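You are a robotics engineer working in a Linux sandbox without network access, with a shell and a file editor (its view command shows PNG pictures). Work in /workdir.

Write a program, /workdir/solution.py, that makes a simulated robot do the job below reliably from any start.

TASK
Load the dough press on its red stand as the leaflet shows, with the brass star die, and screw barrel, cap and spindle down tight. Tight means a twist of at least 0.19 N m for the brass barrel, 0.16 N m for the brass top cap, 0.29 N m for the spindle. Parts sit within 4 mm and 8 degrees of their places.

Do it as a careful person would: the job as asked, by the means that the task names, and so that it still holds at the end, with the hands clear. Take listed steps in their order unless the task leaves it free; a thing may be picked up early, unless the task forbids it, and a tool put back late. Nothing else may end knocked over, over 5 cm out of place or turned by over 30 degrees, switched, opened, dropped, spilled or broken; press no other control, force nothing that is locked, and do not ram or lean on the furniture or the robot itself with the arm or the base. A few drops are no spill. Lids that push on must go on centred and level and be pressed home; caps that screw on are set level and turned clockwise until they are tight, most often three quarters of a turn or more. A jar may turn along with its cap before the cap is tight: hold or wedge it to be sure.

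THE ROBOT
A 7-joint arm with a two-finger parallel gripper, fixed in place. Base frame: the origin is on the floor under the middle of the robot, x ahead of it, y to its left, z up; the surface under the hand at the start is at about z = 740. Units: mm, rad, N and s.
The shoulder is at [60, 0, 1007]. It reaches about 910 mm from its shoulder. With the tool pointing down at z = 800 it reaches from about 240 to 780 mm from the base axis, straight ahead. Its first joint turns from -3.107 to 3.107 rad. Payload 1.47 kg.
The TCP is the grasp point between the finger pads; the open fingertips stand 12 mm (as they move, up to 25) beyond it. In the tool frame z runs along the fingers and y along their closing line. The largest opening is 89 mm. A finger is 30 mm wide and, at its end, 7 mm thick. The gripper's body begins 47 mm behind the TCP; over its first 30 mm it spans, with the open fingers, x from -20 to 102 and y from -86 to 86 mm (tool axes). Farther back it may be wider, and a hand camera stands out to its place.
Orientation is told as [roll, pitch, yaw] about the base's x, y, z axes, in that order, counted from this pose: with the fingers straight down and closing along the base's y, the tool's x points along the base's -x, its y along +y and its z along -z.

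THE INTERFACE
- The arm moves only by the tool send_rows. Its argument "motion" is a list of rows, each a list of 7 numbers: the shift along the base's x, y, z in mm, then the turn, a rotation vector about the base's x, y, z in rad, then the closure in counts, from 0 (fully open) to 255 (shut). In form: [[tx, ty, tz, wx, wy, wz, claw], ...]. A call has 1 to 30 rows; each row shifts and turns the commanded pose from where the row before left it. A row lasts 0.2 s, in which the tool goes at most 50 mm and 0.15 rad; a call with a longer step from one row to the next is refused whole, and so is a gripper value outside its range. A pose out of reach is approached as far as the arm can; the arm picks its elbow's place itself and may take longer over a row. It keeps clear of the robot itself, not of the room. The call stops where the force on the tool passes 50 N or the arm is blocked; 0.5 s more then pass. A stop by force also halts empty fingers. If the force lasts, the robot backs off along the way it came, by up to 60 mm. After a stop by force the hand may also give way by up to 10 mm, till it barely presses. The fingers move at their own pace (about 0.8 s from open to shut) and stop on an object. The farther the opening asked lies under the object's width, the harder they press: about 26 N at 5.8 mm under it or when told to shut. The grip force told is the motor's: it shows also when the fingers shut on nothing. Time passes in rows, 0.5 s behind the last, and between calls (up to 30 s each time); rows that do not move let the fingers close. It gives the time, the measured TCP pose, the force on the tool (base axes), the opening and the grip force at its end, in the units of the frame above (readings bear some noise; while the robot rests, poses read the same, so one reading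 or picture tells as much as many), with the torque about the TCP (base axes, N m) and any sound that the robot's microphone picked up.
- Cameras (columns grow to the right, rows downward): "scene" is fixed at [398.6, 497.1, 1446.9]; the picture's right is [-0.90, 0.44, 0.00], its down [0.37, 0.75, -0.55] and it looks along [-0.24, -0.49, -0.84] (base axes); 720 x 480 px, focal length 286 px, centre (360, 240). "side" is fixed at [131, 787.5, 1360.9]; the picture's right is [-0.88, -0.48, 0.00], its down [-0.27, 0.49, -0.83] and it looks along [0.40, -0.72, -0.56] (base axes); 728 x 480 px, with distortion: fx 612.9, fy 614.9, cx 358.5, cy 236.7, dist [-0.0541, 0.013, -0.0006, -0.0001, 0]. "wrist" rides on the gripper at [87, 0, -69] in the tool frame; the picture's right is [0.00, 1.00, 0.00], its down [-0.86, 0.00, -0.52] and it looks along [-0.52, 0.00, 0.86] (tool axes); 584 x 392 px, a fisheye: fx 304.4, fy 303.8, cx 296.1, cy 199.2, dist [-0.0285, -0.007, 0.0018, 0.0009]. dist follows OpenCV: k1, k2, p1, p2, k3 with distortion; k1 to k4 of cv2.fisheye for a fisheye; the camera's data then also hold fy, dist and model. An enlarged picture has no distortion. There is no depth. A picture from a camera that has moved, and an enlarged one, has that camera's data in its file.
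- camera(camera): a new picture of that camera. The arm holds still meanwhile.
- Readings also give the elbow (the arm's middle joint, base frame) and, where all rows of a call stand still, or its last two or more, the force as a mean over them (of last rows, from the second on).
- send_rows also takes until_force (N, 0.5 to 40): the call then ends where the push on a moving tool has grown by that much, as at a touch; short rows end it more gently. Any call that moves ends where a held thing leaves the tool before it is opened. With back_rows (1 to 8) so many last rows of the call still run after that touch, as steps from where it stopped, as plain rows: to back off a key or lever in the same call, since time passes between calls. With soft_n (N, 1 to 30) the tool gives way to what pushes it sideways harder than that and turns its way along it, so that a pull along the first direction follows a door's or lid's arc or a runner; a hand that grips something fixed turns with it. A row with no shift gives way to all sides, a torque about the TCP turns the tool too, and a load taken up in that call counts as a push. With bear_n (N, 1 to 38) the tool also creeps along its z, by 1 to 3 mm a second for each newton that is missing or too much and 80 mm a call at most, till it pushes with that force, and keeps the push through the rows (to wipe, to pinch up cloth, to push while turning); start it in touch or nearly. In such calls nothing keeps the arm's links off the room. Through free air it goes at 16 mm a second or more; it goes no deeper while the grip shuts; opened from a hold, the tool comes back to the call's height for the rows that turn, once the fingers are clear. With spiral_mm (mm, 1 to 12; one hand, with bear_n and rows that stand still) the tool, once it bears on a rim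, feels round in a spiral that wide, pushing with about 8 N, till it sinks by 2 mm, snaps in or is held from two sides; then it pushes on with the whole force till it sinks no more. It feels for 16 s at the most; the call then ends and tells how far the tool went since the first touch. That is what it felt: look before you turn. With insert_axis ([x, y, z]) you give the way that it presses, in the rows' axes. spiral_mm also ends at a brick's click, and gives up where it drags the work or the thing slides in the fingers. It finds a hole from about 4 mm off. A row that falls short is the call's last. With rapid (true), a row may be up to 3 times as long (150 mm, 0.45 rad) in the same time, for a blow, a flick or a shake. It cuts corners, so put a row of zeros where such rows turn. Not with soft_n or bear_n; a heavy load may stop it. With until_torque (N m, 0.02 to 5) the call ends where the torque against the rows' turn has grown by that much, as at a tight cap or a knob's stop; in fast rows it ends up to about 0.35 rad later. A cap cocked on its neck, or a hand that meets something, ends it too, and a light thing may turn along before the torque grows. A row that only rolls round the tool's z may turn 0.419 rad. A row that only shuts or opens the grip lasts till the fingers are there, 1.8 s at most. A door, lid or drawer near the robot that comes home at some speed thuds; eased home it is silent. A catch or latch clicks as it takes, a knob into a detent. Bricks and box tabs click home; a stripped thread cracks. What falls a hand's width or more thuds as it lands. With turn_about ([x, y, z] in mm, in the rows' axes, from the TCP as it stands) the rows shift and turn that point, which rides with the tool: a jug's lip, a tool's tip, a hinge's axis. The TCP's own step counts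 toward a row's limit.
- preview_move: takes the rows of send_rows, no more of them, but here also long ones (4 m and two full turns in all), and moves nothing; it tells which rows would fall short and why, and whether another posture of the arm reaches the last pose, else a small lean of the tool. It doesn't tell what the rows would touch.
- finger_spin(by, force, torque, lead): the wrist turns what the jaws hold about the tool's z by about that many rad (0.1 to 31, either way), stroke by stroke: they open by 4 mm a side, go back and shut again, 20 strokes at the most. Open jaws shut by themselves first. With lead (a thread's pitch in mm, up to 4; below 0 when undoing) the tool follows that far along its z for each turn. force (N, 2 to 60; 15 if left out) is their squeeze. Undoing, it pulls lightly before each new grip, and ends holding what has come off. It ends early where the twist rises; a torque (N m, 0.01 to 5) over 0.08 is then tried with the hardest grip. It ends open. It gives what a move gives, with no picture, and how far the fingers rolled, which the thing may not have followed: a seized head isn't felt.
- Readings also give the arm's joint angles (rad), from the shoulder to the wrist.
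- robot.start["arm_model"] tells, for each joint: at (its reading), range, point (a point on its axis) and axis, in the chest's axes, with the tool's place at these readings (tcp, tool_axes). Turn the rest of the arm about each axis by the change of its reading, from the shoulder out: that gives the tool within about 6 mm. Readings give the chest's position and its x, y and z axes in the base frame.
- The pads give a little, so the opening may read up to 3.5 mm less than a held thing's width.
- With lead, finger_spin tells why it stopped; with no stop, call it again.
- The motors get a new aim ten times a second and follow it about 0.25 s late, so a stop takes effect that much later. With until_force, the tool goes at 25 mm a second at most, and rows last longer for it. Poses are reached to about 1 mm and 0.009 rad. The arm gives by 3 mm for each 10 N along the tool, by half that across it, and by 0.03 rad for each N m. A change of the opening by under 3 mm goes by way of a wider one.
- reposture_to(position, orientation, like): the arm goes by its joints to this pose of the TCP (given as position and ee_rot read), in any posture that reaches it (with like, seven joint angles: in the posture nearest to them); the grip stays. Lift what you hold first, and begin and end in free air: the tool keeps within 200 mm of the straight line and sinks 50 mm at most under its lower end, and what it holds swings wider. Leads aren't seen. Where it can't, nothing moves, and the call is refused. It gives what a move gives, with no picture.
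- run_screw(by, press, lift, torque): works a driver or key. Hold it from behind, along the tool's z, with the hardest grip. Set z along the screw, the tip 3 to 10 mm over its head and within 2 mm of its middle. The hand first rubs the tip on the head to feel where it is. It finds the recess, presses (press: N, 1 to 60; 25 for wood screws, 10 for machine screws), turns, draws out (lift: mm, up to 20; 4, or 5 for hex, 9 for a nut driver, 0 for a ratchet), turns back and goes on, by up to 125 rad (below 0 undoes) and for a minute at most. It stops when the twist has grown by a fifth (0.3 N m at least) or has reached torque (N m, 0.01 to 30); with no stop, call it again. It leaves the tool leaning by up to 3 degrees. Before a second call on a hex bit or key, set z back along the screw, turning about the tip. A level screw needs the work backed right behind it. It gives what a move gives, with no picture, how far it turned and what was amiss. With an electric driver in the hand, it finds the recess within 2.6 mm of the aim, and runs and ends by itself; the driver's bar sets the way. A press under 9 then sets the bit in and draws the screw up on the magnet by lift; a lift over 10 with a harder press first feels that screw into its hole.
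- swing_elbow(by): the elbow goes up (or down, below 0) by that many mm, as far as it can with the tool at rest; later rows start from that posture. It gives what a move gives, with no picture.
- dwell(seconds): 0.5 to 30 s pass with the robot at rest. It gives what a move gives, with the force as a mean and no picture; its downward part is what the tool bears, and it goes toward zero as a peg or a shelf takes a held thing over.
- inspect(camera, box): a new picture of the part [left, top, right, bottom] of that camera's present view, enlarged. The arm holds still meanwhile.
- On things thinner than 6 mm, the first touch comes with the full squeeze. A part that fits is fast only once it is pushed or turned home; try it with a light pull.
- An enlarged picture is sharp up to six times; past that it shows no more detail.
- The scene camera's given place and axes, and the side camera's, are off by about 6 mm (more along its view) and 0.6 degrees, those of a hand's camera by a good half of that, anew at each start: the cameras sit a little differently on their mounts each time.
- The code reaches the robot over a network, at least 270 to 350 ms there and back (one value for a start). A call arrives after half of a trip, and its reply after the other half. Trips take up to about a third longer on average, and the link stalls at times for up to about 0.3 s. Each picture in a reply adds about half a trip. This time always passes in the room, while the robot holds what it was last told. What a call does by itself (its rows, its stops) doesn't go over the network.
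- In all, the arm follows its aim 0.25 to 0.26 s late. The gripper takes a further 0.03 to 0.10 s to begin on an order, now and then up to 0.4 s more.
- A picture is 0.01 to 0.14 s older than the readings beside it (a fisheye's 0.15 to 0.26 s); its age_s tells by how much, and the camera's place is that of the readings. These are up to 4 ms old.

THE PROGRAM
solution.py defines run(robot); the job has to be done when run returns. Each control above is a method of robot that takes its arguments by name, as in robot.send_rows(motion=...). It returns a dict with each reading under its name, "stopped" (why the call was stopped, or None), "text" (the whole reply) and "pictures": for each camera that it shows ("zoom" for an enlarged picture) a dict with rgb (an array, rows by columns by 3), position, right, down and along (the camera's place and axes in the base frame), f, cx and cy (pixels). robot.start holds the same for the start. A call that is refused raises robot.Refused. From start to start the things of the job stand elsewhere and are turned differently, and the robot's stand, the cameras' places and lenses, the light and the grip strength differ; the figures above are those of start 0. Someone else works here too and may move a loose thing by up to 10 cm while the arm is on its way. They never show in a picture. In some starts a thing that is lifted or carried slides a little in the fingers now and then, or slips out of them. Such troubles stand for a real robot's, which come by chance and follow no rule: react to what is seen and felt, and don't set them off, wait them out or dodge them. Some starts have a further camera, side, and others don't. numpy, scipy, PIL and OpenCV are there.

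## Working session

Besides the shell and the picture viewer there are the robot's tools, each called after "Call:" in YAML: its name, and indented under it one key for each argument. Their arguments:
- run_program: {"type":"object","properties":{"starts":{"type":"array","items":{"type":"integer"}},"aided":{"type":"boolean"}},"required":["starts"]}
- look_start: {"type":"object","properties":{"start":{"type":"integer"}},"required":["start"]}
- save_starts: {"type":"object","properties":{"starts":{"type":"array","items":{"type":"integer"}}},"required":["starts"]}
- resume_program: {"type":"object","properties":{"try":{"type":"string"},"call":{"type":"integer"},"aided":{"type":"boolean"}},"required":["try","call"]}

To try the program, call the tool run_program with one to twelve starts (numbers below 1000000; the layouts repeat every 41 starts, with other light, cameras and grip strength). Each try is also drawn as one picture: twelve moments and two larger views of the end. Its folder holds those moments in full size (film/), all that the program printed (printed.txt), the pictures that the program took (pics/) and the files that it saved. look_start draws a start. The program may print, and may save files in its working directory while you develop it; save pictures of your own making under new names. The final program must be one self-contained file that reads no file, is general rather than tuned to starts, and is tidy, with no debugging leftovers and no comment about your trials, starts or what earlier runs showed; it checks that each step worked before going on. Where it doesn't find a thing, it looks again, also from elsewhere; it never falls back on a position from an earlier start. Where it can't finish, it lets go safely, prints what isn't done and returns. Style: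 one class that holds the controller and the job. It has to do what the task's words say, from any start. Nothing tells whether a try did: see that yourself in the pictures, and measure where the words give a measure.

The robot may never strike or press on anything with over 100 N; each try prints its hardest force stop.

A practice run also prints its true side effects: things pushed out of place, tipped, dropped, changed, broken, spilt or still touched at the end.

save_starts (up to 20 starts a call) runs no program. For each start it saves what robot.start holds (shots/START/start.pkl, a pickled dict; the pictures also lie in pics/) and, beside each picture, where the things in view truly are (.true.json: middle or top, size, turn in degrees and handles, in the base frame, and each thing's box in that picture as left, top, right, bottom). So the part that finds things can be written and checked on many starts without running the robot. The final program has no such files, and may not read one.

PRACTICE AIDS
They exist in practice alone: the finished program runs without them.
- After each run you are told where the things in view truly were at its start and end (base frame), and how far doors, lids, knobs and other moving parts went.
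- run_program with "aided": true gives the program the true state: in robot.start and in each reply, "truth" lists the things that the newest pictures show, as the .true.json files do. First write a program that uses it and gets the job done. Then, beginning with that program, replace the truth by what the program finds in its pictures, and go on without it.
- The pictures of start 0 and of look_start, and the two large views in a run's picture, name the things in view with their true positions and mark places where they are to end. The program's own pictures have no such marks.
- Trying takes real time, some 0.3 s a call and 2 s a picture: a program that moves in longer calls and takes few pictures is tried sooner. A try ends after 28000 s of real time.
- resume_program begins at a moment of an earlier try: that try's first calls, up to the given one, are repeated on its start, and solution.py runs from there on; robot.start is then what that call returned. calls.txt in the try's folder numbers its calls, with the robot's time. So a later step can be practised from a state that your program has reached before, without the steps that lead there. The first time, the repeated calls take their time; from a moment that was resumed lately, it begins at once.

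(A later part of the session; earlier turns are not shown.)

```bash
cd /workdir; cat src/g_job.py
```

```text
# ---------------------------------------------------------------- the job

class Mishap(Exception):
    """Something didn't work out, and may be tried again."""


class Failure(Exception):
    """The job can't go on."""


class DoughPressJob:
    def __init__(self, robot):
        self.robot, self.state = robot, robot.start
        self.claw = 0.0
        self.mount = np.zeros(6)
        self.stand = self.post = self.wood = self.rough = self.bare = self.hold = None
        self.loose, self.loaded, self.tried = {}, {}, []
        self.die_in_doubt = False
        self.drop = None; self.rng = np.random.default_rng(SEED + int(abs(robot.start['wrist_force'][0] * 1000 + robot.start['position'][0] * 10 + robot.start['pictures']['scene']['position'][0] * 10)))  #DEV
        self.terrain = self.around = Terrain(SHOULDER)

    # ------------------------------------------------------------ moving

    @property
    def tool(self):
        axes = Rotation.from_euler("xyz", self.state["ee_rot"]).as_matrix() @ TOOL_DOWN
        return Pose(np.array(self.state["position"], float), axes)

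    @property
    def roll(self):
        return self.state["joint angles"][6]

    @property
    def holding(self):
        return self.hold is not None and abs(self.state["opening"] + 1 - self.hold.width) < 4

    def check_hold(self):
        if self.hold and not self.holding:
            raise Mishap(f"the {self.hold.shape.name} slipped out")

    def send(self, rows, **options):
        """Runs the rows with the present grip, and tells why they were stopped, if they were."""
        for first in range(0, len(rows), 30):
            motion = [[*map(float, row), self.claw] for row in rows[first:first + 30]]
            if self.drop is not None and len(rows) > 8:  #DEV
                for k, row in enumerate(motion):  #DEV
                    if first + k >= self.drop * (len(rows) - 3): row[6] = self.claw = 255 * (1 - (self.hold.width + 12) / FULL_OPENING)  #DEV
            self.state = self.robot.send_rows(motion=motion, **options)
            if self.state.get('sound'): log('SOUND', self.state['sound'], self.state['t'])  #DEV
            if self.state["stopped"] and (not options or 'left' in self.state['stopped'] or 'blocked' in self.state['stopped']): log('STOP', self.state['stopped'], self.state['t'], self.state['position'], self.state['wrist_force'])  #DEV
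            if self.state["stopped"]:
                return self.state["stopped"]
        return None

    def follow(self, poses, step=40.0, rest=2, **options):
        rows, last = [], self.tool
        for pose in poses:
            shift, spin = pose.p - last.p, turn_vector(pose.R @ last.R.T)
            pieces = max(1, int(np.ceil(max(norm(shift) / step, norm(spin) / 0.145))))
            rows += [np.r_[shift, spin] / pieces] * pieces
            last = pose
        return self.send(rows + [np.zeros(6)] * rest, **options)

    def shift(self, by, step=20.0, **options):
        return self.follow([self.tool.shifted(by)], step, **options)

    def settle(self, goal):
        """Makes up for what the arm is off, by less each time, as each move ends with some scatter."""
        self.follow([goal], 10)
        for share in (1 / 2, 1 / 3):
            miss = np.r_[goal.p - self.tool.p, turn_vector(goal.R @ self.tool.R.T)]
            self.send([share * miss] + [np.zeros(6)] * 2)

    def feel(self, by, step, force):
        """Shifts the tool from where it was told to be till it meets something, and tells whether it did."""
        pieces = int(np.ceil(norm(by) / step))
        return bool(self.send([np.r_[by / pieces, 0, 0, 0]] * pieces + [np.zeros(6)] * 2, until_force=force))

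    def travel(self, goal):
        """Goes to the goal by the lowest way on which the hand and its load clear everything."""
        self.straighten_arm()
        body, load = hand_skin(round(self.state["opening"])), self.hold
        if load:
            body = np.vstack([body, load.held.at(load.shape.skin)])
        path = sweep(self.tool, goal, 30 if load else 45, self.roll)
        if norm(goal.p - self.tool.p) > 12 or len(path) > 2:
            needs = [max(10 - self.terrain.gap(pose.at(body), 16), -arm_gap(self.terrain, pose),
                         TABLE + 50 - pose.at(body)[:, 2].min(), 0) for pose in path]
            path = [pose.shifted(UP * need) for pose, need in zip(path, ndimage.maximum_filter1d(needs, 3))]
        stop = self.follow([*path, goal], 30 if load else 48)
        self.drop = None  #DEV
        self.check_hold()
        if stop or norm(self.tool.p - goal.p) > 10:
            raise Mishap(f"the arm didn't get there ({stop or 'out of reach'})")

    def straighten_arm(self):
        """Brings the elbow back up if it has wandered to one side."""
        side = np.cross(UP, heading(azimuth(self.tool.along(-247))))
        if abs((self.state["elbow"] - SHOULDER) @ side) > 90:
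            log('elbow', self.state['elbow'], np.array(self.state['joint angles']), end=' -> ')  #DEV
            if abs(self.state["joint angles"][2]) > 1.4 and not self.hold:
                self.raise_elbow()
            else:
                self.state = self.robot.swing_elbow(by=300)
            log(self.state['elbow'], np.array(self.state['joint angles']), self.state['stopped'], np.array(posture(self.tool)))  #DEV

    def grip(self, opening):
        self.claw = float(np.clip(255 * (1 - opening / FULL_OPENING), 0, 255))
        self.send([np.zeros(6)])

    def raise_elbow(self):
        """Lifts the hand over everything on the table and brings the arm into its elbow-up posture."""
        self.shift(UP * max(1110 - self.tool.p[2], 0), 45)
        bearing, away = azimuth(self.tool.p), norm((self.tool.p - SHOULDER)[:2])
        place = SHOULDER * [1, 1, 0] + np.clip(away, 300, 450) * heading(bearing) + UP * 1110
        angles = Rotation.from_matrix(rolled_axes(place, -1.57) @ TOOL_DOWN).as_euler("xyz")
        try:
            self.state = self.robot.reposture_to(position=place.tolist(), orientation=angles.tolist(),
                                                 like=[bearing, -0.1, 0.0, 1.8, 0.0, 1.4, -1.57])
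        except self.robot.Refused:
            log('MISHAP reposture refused')  #DEV
            self.state = self.robot.swing_elbow(by=300)

    # ------------------------------------------------------------ seeing

    def zoom(self, point, radius, blur=1.2):
        """An enlarged picture of the hand camera round this point."""
        camera = self.tool @ CAMERA
        lens = Lens({**self.robot.start["pictures"]["wrist"], "position": camera.p,
                     **dict(zip(("right", "down", "along"), camera.R.T))}, self.mount)
        middle, half = lens.project(point), max(radius * lens.scale(point), 25)
        if not lens.shows(middle):
            raise Mishap("the camera doesn't point at the work")
        box = np.r_[np.maximum(middle - half, 0), np.minimum(middle + half, lens.size)]
        reply = self.robot.inspect(camera="wrist", box=[int(edge) for edge in box])
        self.truth = {t['name']: t for t in reply.get('truth', [])}  #DEV
        self.pic = reply["pictures"]["zoom"]  #DEV
        return View(reply["pictures"]["zoom"], self.mount, blur)

    def views(self, point, radius, stations, floor, blur=1.2):
        """Pictures of the point from those stations (roll, distance, slant, lean) that the arm reaches."""
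        views = []
        for roll, distance, slant, lean in stations:
            pose = viewing_pose(point, roll, distance, slant, floor, lean)
            if pose:
                self.travel(pose)
                views.append(self.zoom(point, radius, blur))
        return views

    def close_views(self, point, radius, slant=0.45, twist=0.0):
        """Two near pictures of the point from either side, taken from where little stands in the way."""
        near = np.sign(self.roll) or 1
        floor = np.clip(self.terrain.height(ground_grid(point, 70, 5)).max() + 20, TABLE + 115, TABLE + 280)
        patch = ground_grid(point, radius / 2, radius / 6).reshape(-1, 3) + UP * point[2]

        def blocked(station):
            pose = viewing_pose(point, *station[:3], floor)
            return round(3 * self.around.hides(patch, pose.at(CAMERA.p)).mean()) if pose else 4

        pairs = [[(side * 1.4 + twist + more, 190, slant, 0) for side in (near, -near)] for more in (0, 0.7, -0.7)]
        return self.views(point, radius, min(pairs, key=lambda pair: max(map(blocked, pair))), floor)

    def hidden(self):
        """A test for the points that the fingers, as they stand now, or other things hide from an eye."""
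        tool, fingers, terrain = self.tool, hand_boxes(self.state["opening"])[:3], self.around

        def test(points, eye):
            covered = terrain.hides(points, eye)
            if norm(eye - tool.at(CAMERA.p)) < 15:
                sight = points[:, None] + unit(eye - points)[:, None] * np.arange(0.0, 70.0, 3.0)[:, None]
                covered |= in_boxes(fingers, tool.local(sight), 1.0).any(1)
            return covered
        return test

    @property
    def press(self):
        """What the press consists of so far, as (shape, pose)."""
        return [(NECK, self.stand), *self.loaded.items()]

    def on_axis(self, point, within):
        return norm((point - self.stand.p)[:2]) < within

    def map_terrain(self, shape=None):
        """Maps what is known to stand on the table: all of it, and what there is around this part."""
        clouds = [pose.at(other.skin) for other, pose in (self.loose | self.loaded).items() if other is not shape]
        if self.post:
            clouds.append(self.post.at(POST.skin(3.0)))
        own, foot = [], 120.0
        if shape in self.loose:
            own = [self.loose[shape].at(shape.skin)]
            foot = max(foot, self.stand.local(own[0])[:, 0].max() + 10)
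        clouds += [self.stand.at(STAND_SKIN), self.stand.at(leaflet_slope(foot))]
        self.around = Terrain(self.stand.p).adding(*clouds)
        self.terrain = self.around.adding(*own)

    def find_stand(self):
        views = [View(picture, blur=0.5) for picture in self.robot.start["pictures"].values()]
        for bearing in (0.0, 0.6, -0.6, 1.2, -1.2, None):
            if any(self.measure_stand(place) for _, place in stand_candidates(views)[:2]):
                return True
            if bearing is not None:
                point = SHOULDER * [1, 1, 0] + 520 * heading(bearing) + UP * TABLE
                views = self.views(point, 300, [(roll, 480, 0.4, 0) for roll in (-1.57, 1.57)], TABLE + 300, 0.8)
        return False

    def measure_stand(self, place):
        """Measures the stand's neck from all round, which also shows how the hand camera sits."""
        high = self.views(place, 110, [(roll, 380, 0.4, 0) for roll in (-1.57, 1.57)], TABLE + 300)
        found = stand_candidates(high)
        if not found or found[0][0] < 0.35:
            return False
        place = found[0][1]
        stations = [(2.5, 175, 0.55, 0), (1.2, 210, 0.3, 0.4), (0, 175, 0.55, 0),
                    (-1.2, 175, 0.55, 0.4), (-2.5, 200, 0.3, 0)]
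        near = self.views(place + UP * NECK.height, 45, stations, TABLE + 140)
        fit = locate_neck(place, high + near, self.mount)
        log('neck', fit.pose.p, fit.support, self.mount)  #DEV
        if len(near) < 3 or fit.support < 0.8:
            self.mount[:] = 0
            return False
        yaws = azimuth(place) + np.radians(np.arange(-90, 90))
        yaw = yaws[np.argmax(sum(plate_scores(view, fit.pose.p, yaws) for view in high))]
        self.stand = Pose(fit.pose.p, turn(UP * yaw))
        self.map_terrain()
        return True

    def search(self, shapes, tiles, twist=0.0):
        """Looks down on the tiles from both sides, notes where these parts lie, and gives the pictures."""
        views = []
        for roll, order in ((twist - 1.57, tiles), (twist + 1.57, tiles[::-1])):
            for tile in order:
                views += self.views(np.r_[tile[:2], TABLE + 12], 170, [(roll, 430, 0.37, 0)], TABLE + 290, 0.8)
        if self.wood is None:
            self.wood = wood_hue(views)
        known = [pose.at(shape.skin) for shape, pose in self.press]
        table = ground_grid(np.mean(tiles, axis=0), np.ptp(tiles, axis=0).max() / 2 + 260, 3)
        plate = ground_grid(self.stand.p, 60, 3)
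        for shape in shapes:
            spots = [(place, floor) for grid, floor, most in ((table, TABLE, 8), (plate, PLATE_TOP, 1))
                     for place in colour_spots(shape, views, self.wood, grid, [floor], known)[:most]]
            self.loose.pop(shape, None)
            if pose := best_sighting(shape, views, self.wood, spots):
                self.note(shape, pose)
                known.append(pose.at(shape.skin))
        return views

    def search_propped(self, shape, place):
        """Looks from all round for the part near this place, where it may lie on something or lean against it."""
        self.map_terrain(shape)
        stations = [(roll, 400, 0.4, 0) for roll in (-2.3, -0.8, 0.8, 2.3)]
        views = self.views(np.r_[place[:2], TABLE + 40], 150, stations, TABLE + 290, 0.8)
        things = [(other, pose) for other, pose in [*self.press, *self.loose.items()] if other is not shape]
        known = [pose.at(other.skin) for other, pose in things]
        spots = colour_spots(shape, views, self.wood, ground_grid(place, 150, 3), TABLE + np.arange(0, 110, 10), known)
        fit = identify_anyhow(shape, spots[:3], views, self.around.hides, things, self.wood, Fit(self.stand))
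        log('propped', np.array(spots[:3]).tolist(), f'{fit.support:.2f}', self.err(shape, fit.pose))  #DEV
        if fit.support > 0.4:
            self.loose[shape] = fit.pose

    def note(self, shape, pose):
        self.loose[shape] = pose
        if shape is SPINDLE and shape.in_post(pose):
            self.post = pose

    def survey(self, wide=False):
        """Looks for all parts that are still to be loaded, and where the table is bare. Tells whether it saw any."""
        if wide:
            tiles = [(x, y) for k, x in enumerate((-230, 0, 230)) for y in (380, 140, -100, -340)[::(-1) ** k]]
        else:
            tiles = [(x, y) for k, x in enumerate((-130, 130)) for y in (210, -40, -290)[::(-1) ** k]]
        shapes = [shape for shape in (DOUGH, BARREL, CAP, DIE, PISTON, SPINDLE) if shape not in self.loaded]
        views = self.search(shapes, [self.stand.at([x, y, 0]) for x, y in tiles], 0.7 * wide)
        grid = ground_grid(self.stand.p, Terrain.HALF * Terrain.CELL, Terrain.CELL)
        self.rough, self.bare = table_maps(views, grid, self.wood)
        keep('table', rough=self.rough.astype(np.float16), bare=self.bare, stand=(self.stand.p, self.stand.R), mount=self.mount.copy(), wood=self.wood, loose={s.name: (p.p, p.R) for s, p in self.loose.items()})  #DEV
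        return bool(self.loose)

    def examine(self, shape, twist=0.0):
        """Measures the part from near, where it was last seen. Gives those pictures, or None if it isn't there."""
< truncated lines 280-430 >
...      self.hold = replace(self.hold, held=tool.inverse() @ seen)
        return norm(seen.p - thought.p)

    def carry(self, plan, clearance, exact=True):
        """Brings the part over the place that plan gives for the present hold, and gives the pose for letting go."""
        for _ in range(4):
            release = plan(self.hold)
            if release is None:
                return None
            place = release @ self.hold.held
            self.travel(release.shifted(UP * clearance(place)))
            moved = self.measure_held()
            if moved is None and exact:
                raise Mishap(f"the {self.hold.shape.name} can't be made out in the fingers")
            if moved is None or (moved < 3 and plan(self.hold)):
                release = place @ self.hold.held.inverse()
                self.settle(release.shifted(UP * clearance(place)))
                return release
        raise Mishap(f"the {self.hold.shape.name} keeps sliding in the fingers")

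    def let_go(self):
        """Opens the fingers and draws them back till they are clear of the part."""
        hold, self.hold = self.hold, None
        self.loose[hold.shape] = self.tool @ hold.held
        self.grip(hold.width + 8)
        self.shift(-self.tool.axis * hold.standoff)
        self.map_terrain(hold.shape)

    def lower(self, release, beyond, short):
        """Lowers the held part till it rests, feeling round if it stops short. Gives how high it stays."""
        self.feel(-UP * (self.tool.p[2] - release.p[2] + beyond), 2, 5)
        log('set on', f'short {self.tool.p[2] - release.p[2]:.1f}', (self.tool @ self.hold.held).p - self.stand.p, bool(self.state['stopped']), self.state['wrist_force'], self.state['opening'])  #DEV
        if self.holding and self.tool.p[2] - release.p[2] > short:
            self.send([np.zeros(6)] * 2, bear_n=5, spiral_mm=3, insert_axis=[0, 0, -1])
            log('spiral', f'short {self.tool.p[2] - release.p[2]:.1f}', (self.tool @ self.hold.held).p - self.stand.p, self.state['stopped'])  #DEV
        self.check_hold()
        return self.tool.p[2] - release.p[2]

    def set_down(self):
        """Sets the held part on a bare patch of the table, or the spindle into its post, upright if it can be."""
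        shape = self.hold.shape
        spot = self.bare_spot(shape)
        for tilt in shape.stable:
            in_post = shape is SPINDLE and not tilt
            clearance = 65 if in_post else 25
            release = self.carry(lambda hold: self.rest_for(hold, spot, tilt), lambda place: clearance, exact=False)
            if release:
                log('set down', shape.name, tilt, f'lean {lean_of(release):.2f}', np.array(posture(release)), spot)  #DEV
                if self.lower(release, 4, 15 if in_post else np.inf) > 15 and in_post:
                    raise Mishap("the spindle doesn't go into its post")
                return self.let_go()
        raise Mishap(f"the {shape.name} can't be set down")

    def set_on(self, step):
        """Lowers the held part onto or into the press and lets it go, if that works with this hold."""
        hover = self.around.height(self.stand.p, 26) + 14 + 0.2 * step.shape.height
        shape = step.shape  #DEV
        if self.drops and self.seat_for(step, self.hold): self.drops -= 1; self.drop = self.rng.uniform(0.4, 1.0); log('INJECT', shape.name, f'{self.drop:.2f}', self.state['t'])  #DEV
        for _ in range(3):
            release = self.carry(lambda hold: self.seat_for(step, hold), lambda place: hover - place.p[2])
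            if release is None:
                return
            above = self.tool
            down = self.lower(release, 0, 5) < 5 if step.fall else self.lower(release, 4, 1.8) < 3
            if down and (step.shape is not SPINDLE or self.start_thread()):
                return self.let_go()
            if self.feel(UP * (above.p[2] - self.tool.p[2]), 5, 14) and self.state["wrist_force"][2] < -6:
                self.feel(-UP * 4, 2, 25)
                return self.let_go()

    # ------------------------------------------------------------ screwing

    def twist(self, angle, rate=0.14, **options):
        """Turns the tool clockwise round the press's axis, and tells whether it was stopped."""
        pieces = int(np.ceil(angle / rate))
        return bool(self.send([np.r_[0, 0, 0, -UP * angle / pieces]] * pieces + [np.zeros(6)] * 3, **options))

    def steady_twist(self):
        """The twist that the resting hand bears, from several readings."""
        readings = []
        for _ in range(5):
            self.send([np.zeros(6)])
            readings.append(self.state["wrist_torque"][2])
        log(' steady', readings, end='')  #DEV
        return float(np.mean(readings))

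    def start_thread(self):
        """Turns the held spindle into the cap, and tries with a light pull whether the thread has taken it."""
        pinch = (self.tool @ self.hold.held).along(self.hold.height)
        angle = free_turn(self.tool, pinch, 4.5)
        self.twist(max(angle, 0.3), bear_n=3, insert_axis=[0, 0, -1], turn_about=(pinch - self.tool.p).tolist())
        low = self.tool.p[2]
        for _ in range(6):
            self.send([np.r_[UP, 0, 0, 0]] * 2 + [np.zeros(6)] * 3)
            log('thread', angle, f'rise {self.tool.p[2] - low:.1f}', self.state['mean force'], (self.tool @ self.hold.held).p - self.stand.p, self.roll)  #DEV
            self.check_hold()
            if self.tool.p[2] > low + 2.5:
                return False
            if self.state["mean force"][2] < -3.5:
                break
        self.send([np.r_[-UP, 0, 0, 0]] * 2)
        return True

    def roll_by(self, angle):
        pieces = int(abs(angle) / 0.4) + 1
        self.send([np.r_[0, 0, 0, self.tool.axis * angle / pieces]] * pieces + [np.zeros(6)] * 2)

    def draw_tight(self, step):
        """Turns on by small steps till the part bears a firm twist, or the pads slip at well over the one needed."""
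        width, twists = self.state["opening"], [0.0]
        while self.roll < 2.5 and abs(self.state["opening"] - width) < 2:
            self.twist(0.03)
            twists.append(self.state["wrist_torque"][2])
            log(f'  {self.roll:.2f}:{twists[-1]:.2f}', self.state.get('sound', ''), end='')  #DEV
            if twists[-1] > FIRM_TWIST and self.steady_twist() > FIRM_TWIST - 0.03:
                log()  #DEV
                return True
        log()  #DEV
        return np.percentile(twists, 75) > 1.4 * step.torque

    def wind(self, step, width):
        """Screws the spindle down by its handle, half a turn at a time. Tells whether it got tight."""
        for _ in range(16):
            self.grip(0)
            first, held = self.roll, abs(self.state["opening"] - width) < 4
            tight = held and self.twist(max(2.1 - first, 0.1), rate=0.1, until_torque=0.16) and self.draw_tight(step)
            self.grip(width + 10)
            if tight or not held:
                return tight
            self.send([np.r_[-UP * PITCH * (self.roll - first) / (2 * np.pi), 0, 0, 0]])
            self.roll_by(-np.pi)
        return False

    def spin(self, step, width):
        """Screws the barrel or the cap down. Tells whether it got tight."""
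        for _ in range(4):
            self.state = self.robot.finger_spin(by=25, force=20, torque=0.8 * FIRM_TWIST, lead=PITCH)
            self.claw = 255 * (1 - self.state["opening"] / FULL_OPENING)
            log('spin', self.state['fingers rolled'], self.state['stopped'], self.state.get('sound', ''))  #DEV
            if "twist" in (self.state["stopped"] or ""):
                self.roll_by(1.4 - self.roll)
                self.grip(0)
                tight = self.draw_tight(step)
                self.grip(width + 10)
                if tight:
                    return True
        return False

    def tighten(self, step, pose):
        """Takes the part, which stands on the press in this pose, from above and screws it down."""
        hold = holds_of(step)[0]
        yaw = np.arctan2(pose.R[1, 0], pose.R[0, 0])
        turns = (0, np.pi) if step.shape is SPINDLE else np.arange(0, 6.2, 0.3)
        places = [(0, Pose(np.r_[self.stand.p[:2], pose.p[2]], turn(UP * (yaw + more)))) for more in turns]
        tool = plan_release(hold, places, self.around, 3.0, -1.0)
        if tool is None:
            raise Mishap(f"the hand can't get over the {step.shape.name}")
        standoff = hold.standoff
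        self.grip(hold.width + 12)
        self.travel(tool.shifted(UP * standoff))
        self.settle(tool.shifted(UP * standoff))
        screw = self.wind if step.shape is SPINDLE else self.spin
        tight = not self.feel(-UP * standoff, 4, 4) and screw(step, hold.width)
        self.shift(UP * standoff)
        return tight

    # ------------------------------------------------------------ the steps

    def on_press(self, step):
        """The part's pose, if the pictures show it standing upright on the press's axis."""
        shape = step.shape
        self.map_terrain(shape)
        home = upright(self.stand.along(step.home))
        guesses = [home.turned(UP * yaw, home.p) for yaw in (np.arange(0, np.pi, 0.1) if shape is SPINDLE else [0])]
        for twist in (0.0, -0.8):
            views = self.close_views(home.along(shape.height), shape.radius + 16, 0.25 if step.fall else 0.45, twist)
            if len(views) < 2:
                continue
            hidden = self.hidden()
            rises = range(-4, round(step.seat - step.home) + 6)
            fits = [fit_outline(shape, guess, views, hidden=hidden)
                    for guess in search_outline(shape, guesses, views, 3, rises, 2, hidden)]
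            fit = max(fits, key=lambda fit: fit.support)
            share = colour_share(shape, fit.pose, views, self.wood, hidden)
            off = fit.pose.at(shape.middle) - home.at(shape.middle)
            if step.torque: log('TRUTH', {k: (v['centre'], v.get('turn'), v.get('yaw')) for k, v in self.truth.items() if k in [s.shape.name for s in STEPS]})  #DEV
            log('on press', shape.name, off, f'tilt {np.degrees(fit.pose.tilt):.1f} sup {fit.support:.2f} col {share:.2f}', self.err(shape, fit.pose))  #DEV
            if (fit.support > (0.5 if share > 0.4 else 0.75) and fit.pose.tilt < (0.2 if step.fall else 0.07)
                    and norm(off[:2]) < (4.5 if step.fall else 2.5) and -4.5 < off[2] < step.seat - step.home + 3.5):
                self.loose[shape] = fit.pose
                return fit.pose
        return None

    def advance(self, step):
        """Does the next thing that this part needs, and tells whether it is now loaded."""
        shape = step.shape
        if self.holding:
            self.set_down()
        near = shape in self.loose and self.on_axis(self.loose[shape].at(shape.middle), 25)
        if not (near and (pose := self.on_press(step))):
            views = self.locate(shape)
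            if self.die_in_doubt and not self.on_axis(self.loose[shape].at(shape.middle), 90):
                self.die_in_doubt = False
                self.loose[DIE] = self.loaded.pop(DIE)
                self.load(STEPS[0])
            else:
                self.pick(step, views)
                if not self.die_in_doubt:
                    self.set_on(step)
            return False
        self.die_in_doubt = False
        if not step.torque:
            return True
        if not self.tighten(step, pose):
            raise Mishap(f"the {shape.name} didn't get tight")
        pose = self.on_press(step)
        if pose is None or pose.p[2] > self.stand.p[2] + step.home + 3.5:
            raise Mishap(f"the {shape.name} isn't screwed home")
        return True

    def persist(self, action, tries):
        """Repeats the action, clearing up after each mishap, till it reports success. Tells whether it did."""
        for _ in range(tries):
            try:
                if action():
                    return True
            except (Mishap, self.robot.Refused) as mishap:
                print(f"Trying again: {mishap}.")
                log('MISHAP', mishap, self.state['t'])  #DEV
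                self.recover()
        return False

    def load(self, step):
        shape = step.shape
        self.tried.clear()
        self.drops = int(shape.name in DROP); DROP[:] = [n for n in DROP if n != shape.name]  #DEV
        if not self.persist(lambda: self.advance(step), 20):
            raise Failure(f"the {shape.name} couldn't be loaded")
        log('LOADED', shape.name, self.state['t'], f'cpu {time.process_time():.0f} wall {time.time() - T0:.0f}')  #DEV
        self.loaded[shape] = self.loose.pop(shape)

    def recover(self):
        """Draws the hand back and, if the part has left it, notes where that part has likely come down."""
        if self.hold and not self.holding:
            shape = self.hold.shape
            place = (self.tool @ self.hold.held).at(shape.mark)
            self.loose[shape] = shape.resting(place, self.around.height(place), np.eye(3))
            self.die_in_doubt |= shape is BARREL and self.on_axis(place, 120)
            self.hold = None
            self.grip(max(self.state["opening"] + 12, 40))
        self.shift(-self.tool.axis * 40)

    def stand_clear(self):
        """Puts down whatever the hand still holds, and lifts the hand off the work."""
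        if self.holding:
            try:
                self.set_down()
            except Mishap:
                self.feel(UP * (TABLE - self.tool.p[2]), 4, 4)
                self.let_go()
        self.shift(UP * max(TABLE + 260 - self.tool.p[2], 0), 45)

    def run(self):
        try:
            self.raise_elbow()
            if not self.persist(self.find_stand, 2):
                raise Failure("the red stand wasn't found")
            self.persist(self.survey, 3)
            for step in STEPS:
                self.load(step)
            print("The press is loaded and screwed tight.")
        except (Failure, Mishap, self.robot.Refused) as trouble:
            left = ", ".join(step.shape.name for step in STEPS if step.shape not in self.loaded)
            print(f"Stopped, as {trouble}. Not done: {left}.")
        self.stand_clear()

    def err(self, shape, pose):  #DEV
        t = self.truth.get(shape.name)  #DEV
        pts = pose.at(shape.skin)  #DEV
        return f"[{' '.join(f'{v:.1f}' for v in pose.at(shape.middle) - t['centre'])} t{np.degrees(pose.tilt):.0f}/{t['tilt']}]" if t else f'{pose.at(shape.middle).round()} t{np.degrees(pose.tilt):.0f}'  #DEV


import time; T0 = time.time(); LOG = open('log.txt', 'w')  #DEV
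KEPT = count()  #DEV
SEED, DROP = 0, []  #DEV
def keep(kind, **d):  #DEV
    import pickle; pickle.dump(d, open(f'{kind}_{next(KEPT):03}.pkl', 'wb'))  #DEV
def log(*a, **k):  #DEV
    print(*a, **k, file=LOG, flush=True)  #DEV


def run(robot):
    np.set_printoptions(suppress=True, precision=2, linewidth=200)  #DEV
    DoughPressJob(robot).run()
```

```bash
cd /workdir; sed -n 275,435p src/g_job.py
```

```text
        keep('table', rough=self.rough.astype(np.float16), bare=self.bare, stand=(self.stand.p, self.stand.R), mount=self.mount.copy(), wood=self.wood, loose={s.name: (p.p, p.R) for s, p in self.loose.items()})  #DEV
        return bool(self.loose)

    def examine(self, shape, twist=0.0):
        """Measures the part from near, where it was last seen. Gives those pictures, or None if it isn't there."""
        self.map_terrain(shape)
        last = self.loose[shape]
        place = last.at(shape.mark)
        views = self.close_views(last.at(shape.middle), shape.reach + 22, twist=twist)
        if len(views) < 2:
            return None
        hidden, lowest = self.hidden(), last.at(shape.skin)[:, 2].min()
        fit = identify(shape, place, views, TABLE if lowest < TABLE + 30 else lowest - 9, hidden, [last])
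        share = colour_share(shape, fit.pose, views, self.wood, hidden)
        if lowest > TABLE + 30 or (fit.support < 0.5 < share):
            fit = identify_anyhow(shape, place + np.outer((-16, 0, 16), UP), views, hidden, self.press, self.wood, fit)
            share = colour_share(shape, fit.pose, views, self.wood, hidden)
        if fit.pose.tilt < SLIGHT_TILT:
            level = fit.pose.turned(swing(fit.pose.axis, UP), fit.pose.at(shape.middle))
            fit = fit_outline(shape, level, views, (1.2, 0.8, 0.5), level=True, hidden=hidden)
        log('examine', shape.name, self.err(shape, last), self.err(shape, fit.pose), f'sup {fit.support:.2f} col {share:.2f}')  #DEV
        if fit.support < 0.5 or share < 0.5:
            return None
        self.note(shape, fit.pose)
        self.map_terrain(shape)
        return views

    def locate(self, shape):
        """Measures the part, looking farther and farther afield if it isn't where it was."""
        last = self.loose.get(shape, self.stand).p
        for where, twist in {"there": 0, "nearby": -0.5, "table": 0, "propped": 0, "press": 0.3, "afar": 0.5}.items():
            if where == "nearby" and shape in self.loose:
                self.search([shape], [last])
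            elif where == "propped":
                self.search_propped(shape, last)
            elif where == "press":
                self.loose[shape] = shape.resting(self.stand.p, self.around.height(self.stand.p, 26) - 12, np.eye(3))
            elif where in ("table", "afar"):
                self.survey(wide=where == "afar")
            if shape in self.loose and (views := self.examine(shape, twist)):
                return views
        raise Failure(f"the {shape.name} wasn't found")

    # ------------------------------------------------------------ picking and placing

    def seat_for(self, step, hold):
        """A tool pose that sets the part on the press. The spindle must then be turned far before it is let go."""
        places = []
        if step.shape is SPINDLE and self.post and hold.pitch > 0.45:
            return None
        for yaw in YAWS:
            place = Pose(self.stand.along(step.seat), turn(UP * yaw))
            room = free_turn(place @ hold.held.inverse(), place.p, 4.5) if step.shape is SPINDLE else 4.5
            if room > 1.7:
                places.append((-room, place))
        return plan_release(hold, places, self.around, step.fall, self.roll if self.holding else 0.0)

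    def bare_spot(self, shape):
        """A patch of bare table within easy reach, for setting a part down."""
        grid = ground_grid(self.stand.p, Terrain.HALF * Terrain.CELL, Terrain.CELL)
        room = ndimage.distance_transform_edt(self.bare & (self.around.height(grid) < TABLE + 2)) * Terrain.CELL
        cost = (np.abs(np.linalg.norm((grid - SHOULDER)[..., :2], axis=2) - 480)
                + 0.3 * np.linalg.norm((grid - self.stand.p)[..., :2], axis=2)
                + 8 * np.maximum(shape.reach + 40 - room, 0) + 2 * np.maximum(130 - room, 0))
        return grid[np.unravel_index(cost.argmin(), cost.shape)]

    def rest_for(self, hold, spot, tilt):
        """A tool pose that sets the part down at this tilt. If it lies, its top should point half towards the robot."""
        if hold.shape is SPINDLE and not tilt:
            poses = [Pose(self.post.p, turn(UP * yaw)) for yaw in YAWS if self.post]
        else:
            poses = [hold.shape.resting(spot, TABLE, turn(UP * yaw) @ turn([0, pitch, 0]))
                     for yaw, pitch in product(YAWS, {tilt, -tilt})]
        places = []
        for pose in poses:
            if lean_of(tool := pose @ hold.held.inverse()) < LEAN_LIMIT:
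                awry = abs(pose.axis @ heading(azimuth(spot)) + 0.6)
                places.append((6 * awry + self.clutter(tool, hold.width), pose))
        return plan_release(hold, places, self.around, 0.0, 0.0)

    def clutter(self, tool, opening):
        """How likely the pictures make it that the fingertips meet a low edge, or the hand a low thing."""
        local = hand_skin(opening)
        points = tool.at(local)
        cells = self.terrain.cells(points)
        tips, low = points[:, 2] < TABLE + 14, (points[:, 2] < TABLE + 45) & (local[:, 2] < -30)
        return 3 * self.rough[cells][tips].sum() / max(tips.sum(), 1) + 0.03 * (low & ~self.bare[cells]).sum()

    def grasp_risk(self, tool, opening):
        """What speaks against this grasp: the clutter, and failed tries like it. Two of these rule it out."""
        failed = sum(abs(other.R[:, 1] @ tool.R[:, 1]) ** 8 for other in self.tried
                     if norm(other.p - tool.p) < 20 and angle_between(other.axis, tool.axis) < 0.3)
        return self.clutter(tool, opening) + (3 * failed if failed < 1.3 else np.inf)

    def choose_grasp(self, step):
        """The best grasp that lets the part go straight onto the press or, failing that, be set down better."""
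        shape, pose = step.shape, self.loose[step.shape]
        if shape is PISTON and self.on_axis(pose.along(6), 8) and 0.7 < pose.tilt < 2.4:
            # Jammed on edge in the barrel's mouth, it swivels square as the pads close on its faces.
            pose = pose.turned(swing(pose.axis, pose.axis * [1, 1, 0]), pose.along(6))
        around = self.around.adding(ground_under(shape, pose))
        spot = self.bare_spot(shape)
        for tilt in (None, *shape.stable):
            onward = cache(lambda hold: self.seat_for(step, hold) if tilt is None else self.rest_for(hold, spot, tilt))
            if grasp := plan_grasp(step, pose, tilt or 0.0, around, self.grasp_risk, onward):
                hold, tool, opening = grasp  #DEV
                log('grasp', f'hold {hold.cost:.2f} lean {lean_of(tool):.2f} open {opening} via {tilt} crowd {crowding(around, tool.at(hand_skin(opening)))} risk {self.grasp_risk(tool, opening):.2f}', np.array(posture(tool)))  #DEV
                return grasp
        self.tried.clear()
        raise Mishap(f"the fingers can't get at the {shape.name}")

    def pick(self, step, views):
        shape = step.shape
        hold, tool, opening = self.choose_grasp(step)
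        seen = self.loose[shape]
        self.tried.append(tool)
        self.grip(opening)
        self.travel(tool.shifted(-tool.axis * hold.standoff))
        view, hidden = self.zoom(seen.at(shape.middle), shape.reach + 10), self.hidden()
        check = fit_outline(shape, seen, [view], (2.5, 1.5, 0.8), level=True, hidden=hidden)
        fit = fit_outline(shape, seen, views + [view], (1.5, 0.8, 0.5), level=True, hidden=hidden)
        log('pregrasp', self.err(shape, check.pose), f'{check.support:.2f}', self.err(shape, fit.pose), f'{fit.support:.2f}')  #DEV
        if check.support < 0.4 or norm((check.pose.p - seen.p)[:2]) > 3.5:
            raise Mishap(f"the {shape.name} isn't where it was")
        tool = tool.shifted(fit.pose.p - seen.p)
        self.settle(tool.shifted(-tool.axis * hold.standoff))
        if self.feel(tool.axis * hold.standoff, 4, 4) and (tool.p - self.tool.p) @ tool.axis > 1.2 + lean_of(tool):
            log('met', tool.p - self.tool.p, self.state['wrist_force'])  #DEV
            raise Mishap(f"the fingers met something beside the {shape.name}")
        self.grip(0)
        self.hold = replace(hold, held=hold.held.shifted(self.tool.local(tool.p) * [1, 0, 1]))
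        log('gripped', self.state['opening'], self.tool.p - tool.p, self.state['wrist_force'], np.array(self.state['joint angles']))  #DEV
        if not self.holding:
            raise Mishap(f"the fingers didn't close on the {shape.name} as they should")
        self.terrain = self.around
        if self.feel(seen.axis * 50 if shape is SPINDLE and shape.in_post(seen) else UP * 15, 5, 14):
            log('lift stop', self.state['stopped'], self.tool.p - tool.p, self.state['wrist_force'], self.state['opening'])  #DEV
            self.check_hold()
            if self.state["wrist_force"][2] < -6:
                self.feel(tool.p - self.tool.p, 2, 25)
                self.let_go()
                raise Mishap(f"the {shape.name} didn't come up")
        self.tried.pop()

    def measure_held(self):
        """Sees how the part sits in the fingers. Gives how far its foot is from where it was thought to be, or None."""
        tool, shape = self.tool, self.hold.shape
        thought = tool @ self.hold.held
        view = self.zoom(thought.at(shape.middle), shape.reach + 18)
        fit = fit_held(shape, thought, self.hold.height, tool, view, self.hidden())
        keep('held', shape=shape.name, thought=(thought.p, thought.R), height=self.hold.height, tool=(tool.p, tool.R), pic=self.pic, mount=self.mount.copy(), opening=self.state['opening'], truth=self.truth.get(shape.name))  #DEV
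        log('->', tool.inverse().R @ (fit.pose.along(self.hold.height) - thought.along(self.hold.height)), f'{np.degrees(angle_between(fit.pose.axis, thought.axis)):.1f}', self.err(shape, fit.pose))  #DEV
        if fit.support < 0.4:
            return None
        seen = Pose(fit.pose.p, turn(swing(thought.axis, fit.pose.axis)) @ thought.R)
        self.hold = replace(self.hold, held=tool.inverse() @ seen)
        return norm(seen.p - thought.p)

    def carry(self, plan, clearance, exact=True):
        """Brings the part over the place that plan gives for the present hold, and gives the pose for letting go."""
        for _ in range(4):
```

```bash
cd /workdir; cat src/a_geom.py src/b_shapes.py; cat x_drop.py; cat t14.py t15.py
```

```text
"""Loads the dough press: die, barrel, dough, piston, cap and spindle, in the leaflet's order.

Parts are found by colour in the hand camera's pictures and then measured by fitting their
outlines to the edges in close views. Units are mm, rad, N and N m, in the base frame.
"""
from dataclasses import dataclass, replace
from functools import cache
from heapq import heappop, heappush
from itertools import count, product

import cv2
import numpy as np
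from scipy import ndimage
from scipy.optimize import least_squares
from scipy.spatial.transform import Rotation

UP = np.array([0.0, 0.0, 1.0])
TOOL_DOWN = np.diag([-1.0, 1.0, -1.0])
TABLE = 740.0
YAWS = np.radians(np.arange(0, 360, 15))


# ---------------------------------------------------------------- geometry

def norm(v):
    return float(np.linalg.norm(v))


def unit(v):
    v = np.asarray(v, float)
    return v / np.maximum(np.linalg.norm(v, axis=-1, keepdims=True), 1e-9)


def wrap(angle):
    return (angle + np.pi) % (2 * np.pi) - np.pi


def turn(vector):
    return Rotation.from_rotvec(vector).as_matrix()


def turn_vector(matrix):
    return Rotation.from_matrix(matrix).as_rotvec()


def heading(angle):
    return np.array([np.cos(angle), np.sin(angle), 0.0])


def angle_between(a, b):
    return float(np.arctan2(norm(np.cross(a, b)), np.dot(a, b)))


def swing(a, b):
    """The shortest turn that takes direction a to direction b, as a rotation vector."""
    axis = np.cross(a, b)
    if norm(axis) < 1e-9:
        axis = np.cross(a, [0.6, 0.8, 0.0])
    return unit(axis) * angle_between(a, b)


def ground_grid(centre, half, cell):
    steps = np.arange(-half, half + 1e-6, cell)
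    return np.dstack([*np.meshgrid(centre[0] + steps, centre[1] + steps, indexing="ij"), np.zeros((len(steps),) * 2)])


def tool_axes(yaw, back=UP):
    """The tool's axes at this yaw, with its back leaning towards the given direction."""
    return turn(swing(UP, unit(back))) @ turn(UP * yaw) @ TOOL_DOWN


def yaw_and_lean(axes):
    lean = swing(UP, -axes[:, 2])
    level = turn(-lean) @ axes @ TOOL_DOWN
    return float(np.arctan2(level[1, 0], level[0, 0])), lean


@dataclass
class Pose:
    """A place and a set of axes. A part's place is the middle of its foot, its z its own axis."""
    p: np.ndarray
    R: np.ndarray

    @property
    def axis(self):
        return self.R[:, 2]

    @property
    def tilt(self):
        return angle_between(self.axis, UP)

    def at(self, local):
        return self.p + np.asarray(local, float) @ self.R.T

    def along(self, height):
        return self.p + self.axis * height

    def local(self, points):
        return (np.asarray(points, float) - self.p) @ self.R

    def shifted(self, shift):
        return Pose(self.p + shift, self.R)

    def turned(self, vector, about):
        rotation = turn(vector)
        return Pose(about + rotation @ (self.p - about), rotation @ self.R)

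    def inverse(self):
        return Pose(-self.p @ self.R, self.R.T)

    def __matmul__(self, other):
        return Pose(self.at(other.p), self.R @ other.R)


def upright(place):
    return Pose(np.array(place, float), np.eye(3))


# ---------------------------------------------------------------- the parts' shapes

class Turned:
    """A body of revolution: its section, the circles that show as edges and its plain walls.

    A circle that is listed several times counts that much more in a fit.
    """
    CELL = 0.25

    def __init__(self, section, rings, walls, place=None):
        self.rings, self.walls = rings, walls
        self.place = place or upright([0, 0, 0])
        self.section = np.array(section, float)
        self.low = self.section[:, 1].min() - 1
        size = (self.section.max(0) - [0, self.low]) / self.CELL + 8
        solid = np.zeros((int(size[1]), int(size[0])), np.uint8)
        cv2.fillPoly(solid, [np.round((self.section - [0, self.low]) / self.CELL).astype(np.int32)], 1)
        self.solid = cv2.erode(solid, np.ones((5, 5), np.uint8)) > 0

    def holds(self, points):
        q = self.place.local(points)
        row = np.clip((q[..., 2] - self.low) / self.CELL, 0, self.solid.shape[0] - 1).astype(int)
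        col = np.clip(np.hypot(q[..., 0], q[..., 1]) / self.CELL, 0, self.solid.shape[1] - 1).astype(int)
        return self.solid[row, col]

    def edges(self, eye, spacing):
        """Points on the rings and on the walls' outlines as seen from eye, and their tangents."""
        eye = self.place.local(eye)
        points, tangents = [], []
        for radius, height in self.rings:
            a = np.linspace(0, 2 * np.pi, max(int(2 * np.pi * radius / spacing), 8), endpoint=False)
            points.append(np.c_[radius * np.cos(a), radius * np.sin(a), np.full(len(a), height)])
            tangents.append(np.c_[-np.sin(a), np.cos(a), np.zeros(len(a))])
        away = np.hypot(eye[0], eye[1])
        for radius, low, high in self.walls:
            if away > 2 * radius:
                seen = (high - low) * away / norm(eye)
                heights = np.linspace(low, high, int(seen / spacing) + 3)[1:-1]
                for side in (-1, 1):
                    foot = radius * heading(np.arctan2(eye[1], eye[0]) + side * np.arccos(radius / away))
                    points.append(foot + np.outer(heights, UP))
                    tangents.append(np.tile(UP, (len(heights), 1)))
        return self.place.at(np.vstack(points)), np.vstack(tangents) @ self.place.R.T

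    def skin(self, spacing):
        """Points all over the surface."""
        points = []
        for a, b in zip(self.section, np.roll(self.section, -1, 0)):
            for radius, height in np.linspace(a, b, int(norm(b - a) / spacing) + 1, endpoint=False):
                if radius > 0:
                    angles = np.linspace(0, 2 * np.pi, int(2 * np.pi * radius / spacing) + 4, endpoint=False)
                    points += [radius * heading(angle) + UP * height for angle in angles]
        return self.place.at(points)


class Shape:
    """A part, made of bodies of revolution. The last one has the colour, and its middle is the mark.

    stable are the tilts at which the part stays when it is set down, askew those on an edge.
    """
    SIGHT = np.r_[np.arange(1.0, 12.0), np.arange(12.0, 100.0, 2.5)]

    def __init__(self, name, *bodies, colour="gold", stable=(), askew=()):
        self.name, self.bodies, self.colour, self.stable, self.askew = name, bodies, colour, stable, askew
        self.skin = np.vstack([body.skin(4.0) for body in bodies])
        self.height = self.skin[:, 2].max()
        self.radius = np.hypot(self.skin[:, 0], self.skin[:, 1]).max()
        self.middle = UP * self.height / 2
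        self.reach = np.linalg.norm(self.skin - self.middle, axis=1).max()
        self.coloured = bodies[-1].skin(4.0)
        self.mark = (self.coloured.min(0) + self.coloured.max(0)) / 2

    def resting(self, place, floor, axes):
        """The pose with these axes that has its mark over place and its lowest point on floor."""
        foot = place - axes @ self.mark
        return Pose(np.r_[foot[:2], floor - (self.skin @ axes[2]).min()], axes)

    def resting_poses(self, place, floor, tilts):
        """The ways it may lie at this place with these tilts."""
        poses = []
        for tilt in tilts:
            ways = int(np.ceil(2 * np.pi * np.sin(tilt) * self.reach / 7 + 1e-6)) if len(self.bodies) == 1 else 32
            for angle in np.arange(ways) * 2 * np.pi / ways:
                poses.append(self.resting(place, floor, turn(UP * angle) @ turn([0, tilt, 0])))
        return poses

    def outline(self, pose, eye, spacing):
        """The edge points that the part itself doesn't hide from eye, in its own frame."""
        eye = pose.local(eye)
        points, tangents = map(np.vstack, zip(*(body.edges(eye, spacing) for body in self.bodies)))
        sight = points[:, None] + unit(eye - points)[:, None] * self.SIGHT[:, None]
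        seen = ~np.any([body.holds(sight).any(1) for body in self.bodies], axis=0)
        return points[seen], tangents[seen]


class Spindle(Shape):
    @staticmethod
    def in_post(pose):
        return pose.tilt < 0.3 and pose.p[2] < TABLE + 25

    def outline(self, pose, eye, spacing):
        points, tangents = super().outline(pose, eye, spacing)
        seen = points[:, 2] > (42 if self.in_post(pose) else -1)
        return points[seen], tangents[seen]


NECK = Shape("neck", Turned(
    [(19, -8), (25.2, -8), (25.2, 11.3), (24.55, 12), (19.9, 12), (19, 11.1)],
    rings=[(24.55, 12), (19.9, 12)], walls=[]))
DIE = Shape("brass star die", Turned(
    [(0, 0), (18, 0), (18, 4), (23.5, 4), (23.5, 11.4), (22.9, 12), (0, 12)],
    rings=[(23.2, 12), (23.6, 4.3), (18, 0)], walls=[(23.5, 4, 12)]),
    stable=(0, 1.57, np.pi), askew=(0.22, 0.45))
BARREL = Shape("brass barrel", Turned(
    [(25.7, 0), (29.3, 0), (29.3, 21), (25, 25), (25, 94), (22, 94), (22, 18), (25.7, 18)],
    rings=[(24.2, 94), (21.8, 94), (25.3, 82.3), (25.3, 25.2), (29.5, 0.5), (25.7, 0)],
    walls=[(25, 26, 92), (29.6, 0, 20)]),
    stable=(0, 1.63, np.pi), askew=(0.12, 0.25))
DOUGH = Shape("dough roll", Turned(
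    [(0, 0), (15.5, 0), (19, 4), (19, 44), (15.5, 48), (0, 48)],
    rings=[(15.4, 48), (18.7, 43.8), (18.8, 4), (15.4, 0)], walls=[(18.9, 4, 44)]),
    colour="yellow", stable=(0, 1.57), askew=(0.25,))
PISTON = Shape("white piston", Turned(
    [(0, 0), (20.5, 0), (20.5, 12), (8, 12), (8, 26), (0, 26)],
    rings=[(20.1, 12), (20.1, 0.5), (7.7, 25.7)], walls=[(20.4, 0, 12), (8, 12, 26)]),
    colour="white", stable=(0, 1.57, 2.3), askew=(0.22, 0.45, np.pi))
CAP = Shape("brass top cap", Turned(
    [(25.6, 0), (28.8, 0), (28.8, 17), (11, 17), (11, 25), (6.3, 25), (6.3, 12), (25.6, 12)],
    rings=[(28.2, 17), (28.9, 0.5), (11.1, 25.1), (7.3, 25.2), (11.8, 17), (25.7, 0)], walls=[(29.2, 0, 17)]),
    stable=(0, 1.57, np.pi), askew=(0.17, 0.34, 2.72))
POST = Turned([(0, 0), (18, 0), (18, 40), (0, 40)], rings=[], walls=[])
SPINDLE = Spindle("spindle", Turned(
    [(0, 0), (4.8, 0), (5.8, 1.5), (5.8, 74), (9, 74), (9, 92), (0, 92)],
    rings=[(8.5, 91.5), (9.1, 74.1)] + 4 * [(5.6, 1)], walls=[(5.85, 3, 73)]), Turned(
    [(0, -32), (7, -32), (8, -31), (8, 31), (7, 32), (0, 32)],
    rings=[(7.1, -31.5), (7.1, 31.5)], walls=[(7.9, -31, -9), (7.9, 9, 31)],
    place=Pose(UP * 83, turn([np.pi / 2, 0, 0]))),
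    colour="dark", stable=(0, 1.53))




class Dropper(DoughPressJob):
    N = {'spindle': 5}

    def load(self, step):
        shape = step.shape
        self.tried.clear()
        self.drops = self.N.get(shape.name.split()[-1], 0)
        if not self.persist(lambda: self.advance(step), 14 + 8 * self.drops):
            raise Failure(f"the {shape.name} couldn't be loaded")
        log('LOADED', shape.name, self.state['t'], f'cpu {time.process_time():.0f} wall {time.time() - T0:.0f}')
        self.loaded[shape] = self.loose.pop(shape)

    def choose_grasp(self, step):
        try:
            return super().choose_grasp(step)
        except Mishap:
            self.stuck = getattr(self, 'stuck', 0) + 1
            keep('stuck', shape=step.shape.name, stand=(self.stand.p, self.stand.R), post=self.post and self.post.p, rough=self.rough.astype(np.float16), bare=self.bare, loose={s.name: (p.p, p.R) for s, p in self.loose.items()})
            if self.stuck > 2:
                raise Failure('stuck')
            raise


def run(robot):
    np.set_printoptions(suppress=True, precision=2, linewidth=200)
    Dropper(robot).run()
import json,cv2,numpy as np,pickle,solution as S
from solution import *
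np.set_printoptions(suppress=True,precision=2)
class R:
    start={'wrist_force':[0,0,0],'position':[500,200,1000],'pictures':{'scene':{'position':[0,0,0]}},'opening':80,'joint angles':[0]*7,'ee_rot':[0,0,0]}
def job(stand=(520,320),yaw=0,post=(590,145),upto=5):
    j=DoughPressJob(R)
    j.stand=Pose(np.r_[stand,802.5],turn(UP*yaw)); j.post=upright([*post,750])
    j.loaded={s.shape:upright(j.stand.along(s.home)) for s in STEPS[:upto]}
    n=2*Terrain.HALF+1
    j.rough=np.zeros((n,n)); j.bare=np.ones((n,n),bool)
    return j
if __name__=='__main__':
    j=job()
    pose=Pose(*pickle.load(open('v/sp431.pkl','rb')))
    j.loose[SPINDLE]=pose; j.map_terrain(SPINDLE)
    step=STEPS[5]; shape=SPINDLE
    around=j.around.adding(ground_under(shape,pose)); spot=j.bare_spot(shape); print(spot)
    for yaw in (0,np.pi):
      part=pose@Pose(np.zeros(3),turn(UP*yaw))
      for hold in holds_of(step):
        tool=part@hold.held.inverse()
        if lean_of(tool)<LEAN_LIMIT and yaw==0 and abs(hold.held.inverse().p[0])<99:
            back=tool.shifted(-tool.axis*hold.standoff)
            op=hold.width+7
            sw=np.vstack([tool.at(hand_skin(op)),tool.at(hand_skin(hold.width)),back.at(hand_skin(op))])
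            gaps=sw[:,2]-around.height(sw,2); k=gaps.argmin()
            print(hold.height,hold.width,f'{hold.cost:.2f} pitch {np.degrees(hold.pitch):.0f} lean {lean_of(tool):.2f}',tool.axis,reachable(tool),np.array(posture(tool)),f'{arm_gap(around,tool):.0f} {gaps[k]:.1f}',sw[k].round(),j.rest_for(hold,spot,1.53) is not None)
import sys,time,numpy as np,pickle,solution as S
from solution import *
from t14 import job
S.log=lambda *a,**k:None
STANDS=[((520,320),0),((520,20),0),((570,270),0),((495,453),np.pi/4),((570,20),0)]
def sample_pose(shape,j,rng,far=135):
    while True:
        tilt=rng.choice([t for t in shape.stable if not(shape is SPINDLE and t==0)])
        r,a=np.sqrt(rng.uniform(50**2,far**2)),rng.uniform(0,6.283)
        R=turn(UP*rng.uniform(0,6.283))@turn([0,tilt,0])
        p=shape.resting(j.stand.p+r*heading(a),TABLE,R)
        p=p.shifted((j.stand.p+r*heading(a)-p.at(shape.middle))*[1,1,0])
        l=j.stand.local(p.at(shape.skin))
        if not((abs(l[:,0])<55)&(abs(l[:,1])<61)).any(): return p
if __name__=='__main__':
  for k in map(int,sys.argv[2:]):
    step=STEPS[k]; shape=step.shape; rng=np.random.default_rng(k); bad=0; N=int(sys.argv[1]); t0=time.time()
    for n in range(N):
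        st,yaw=STANDS[n%len(STANDS)]
        j=job(st,yaw,post=np.array(st)+(turn(UP*yaw)@[70,-175,0])[:2],upto=k)
        pose=sample_pose(shape,j,rng); j.loose[shape]=pose; j.truth={}; j.map_terrain(shape)
        try: j.choose_grasp(step)
        except Mishap:
            bad+=1; print(' ',n,st,j.stand.local(pose.at(shape.middle)).round()[:2],(j.stand.R.T@pose.axis).round(1),flush=True)
    print(shape.name,bad,'of',N,f'{(time.time()-t0)/N:.1f}s',flush=True)
```

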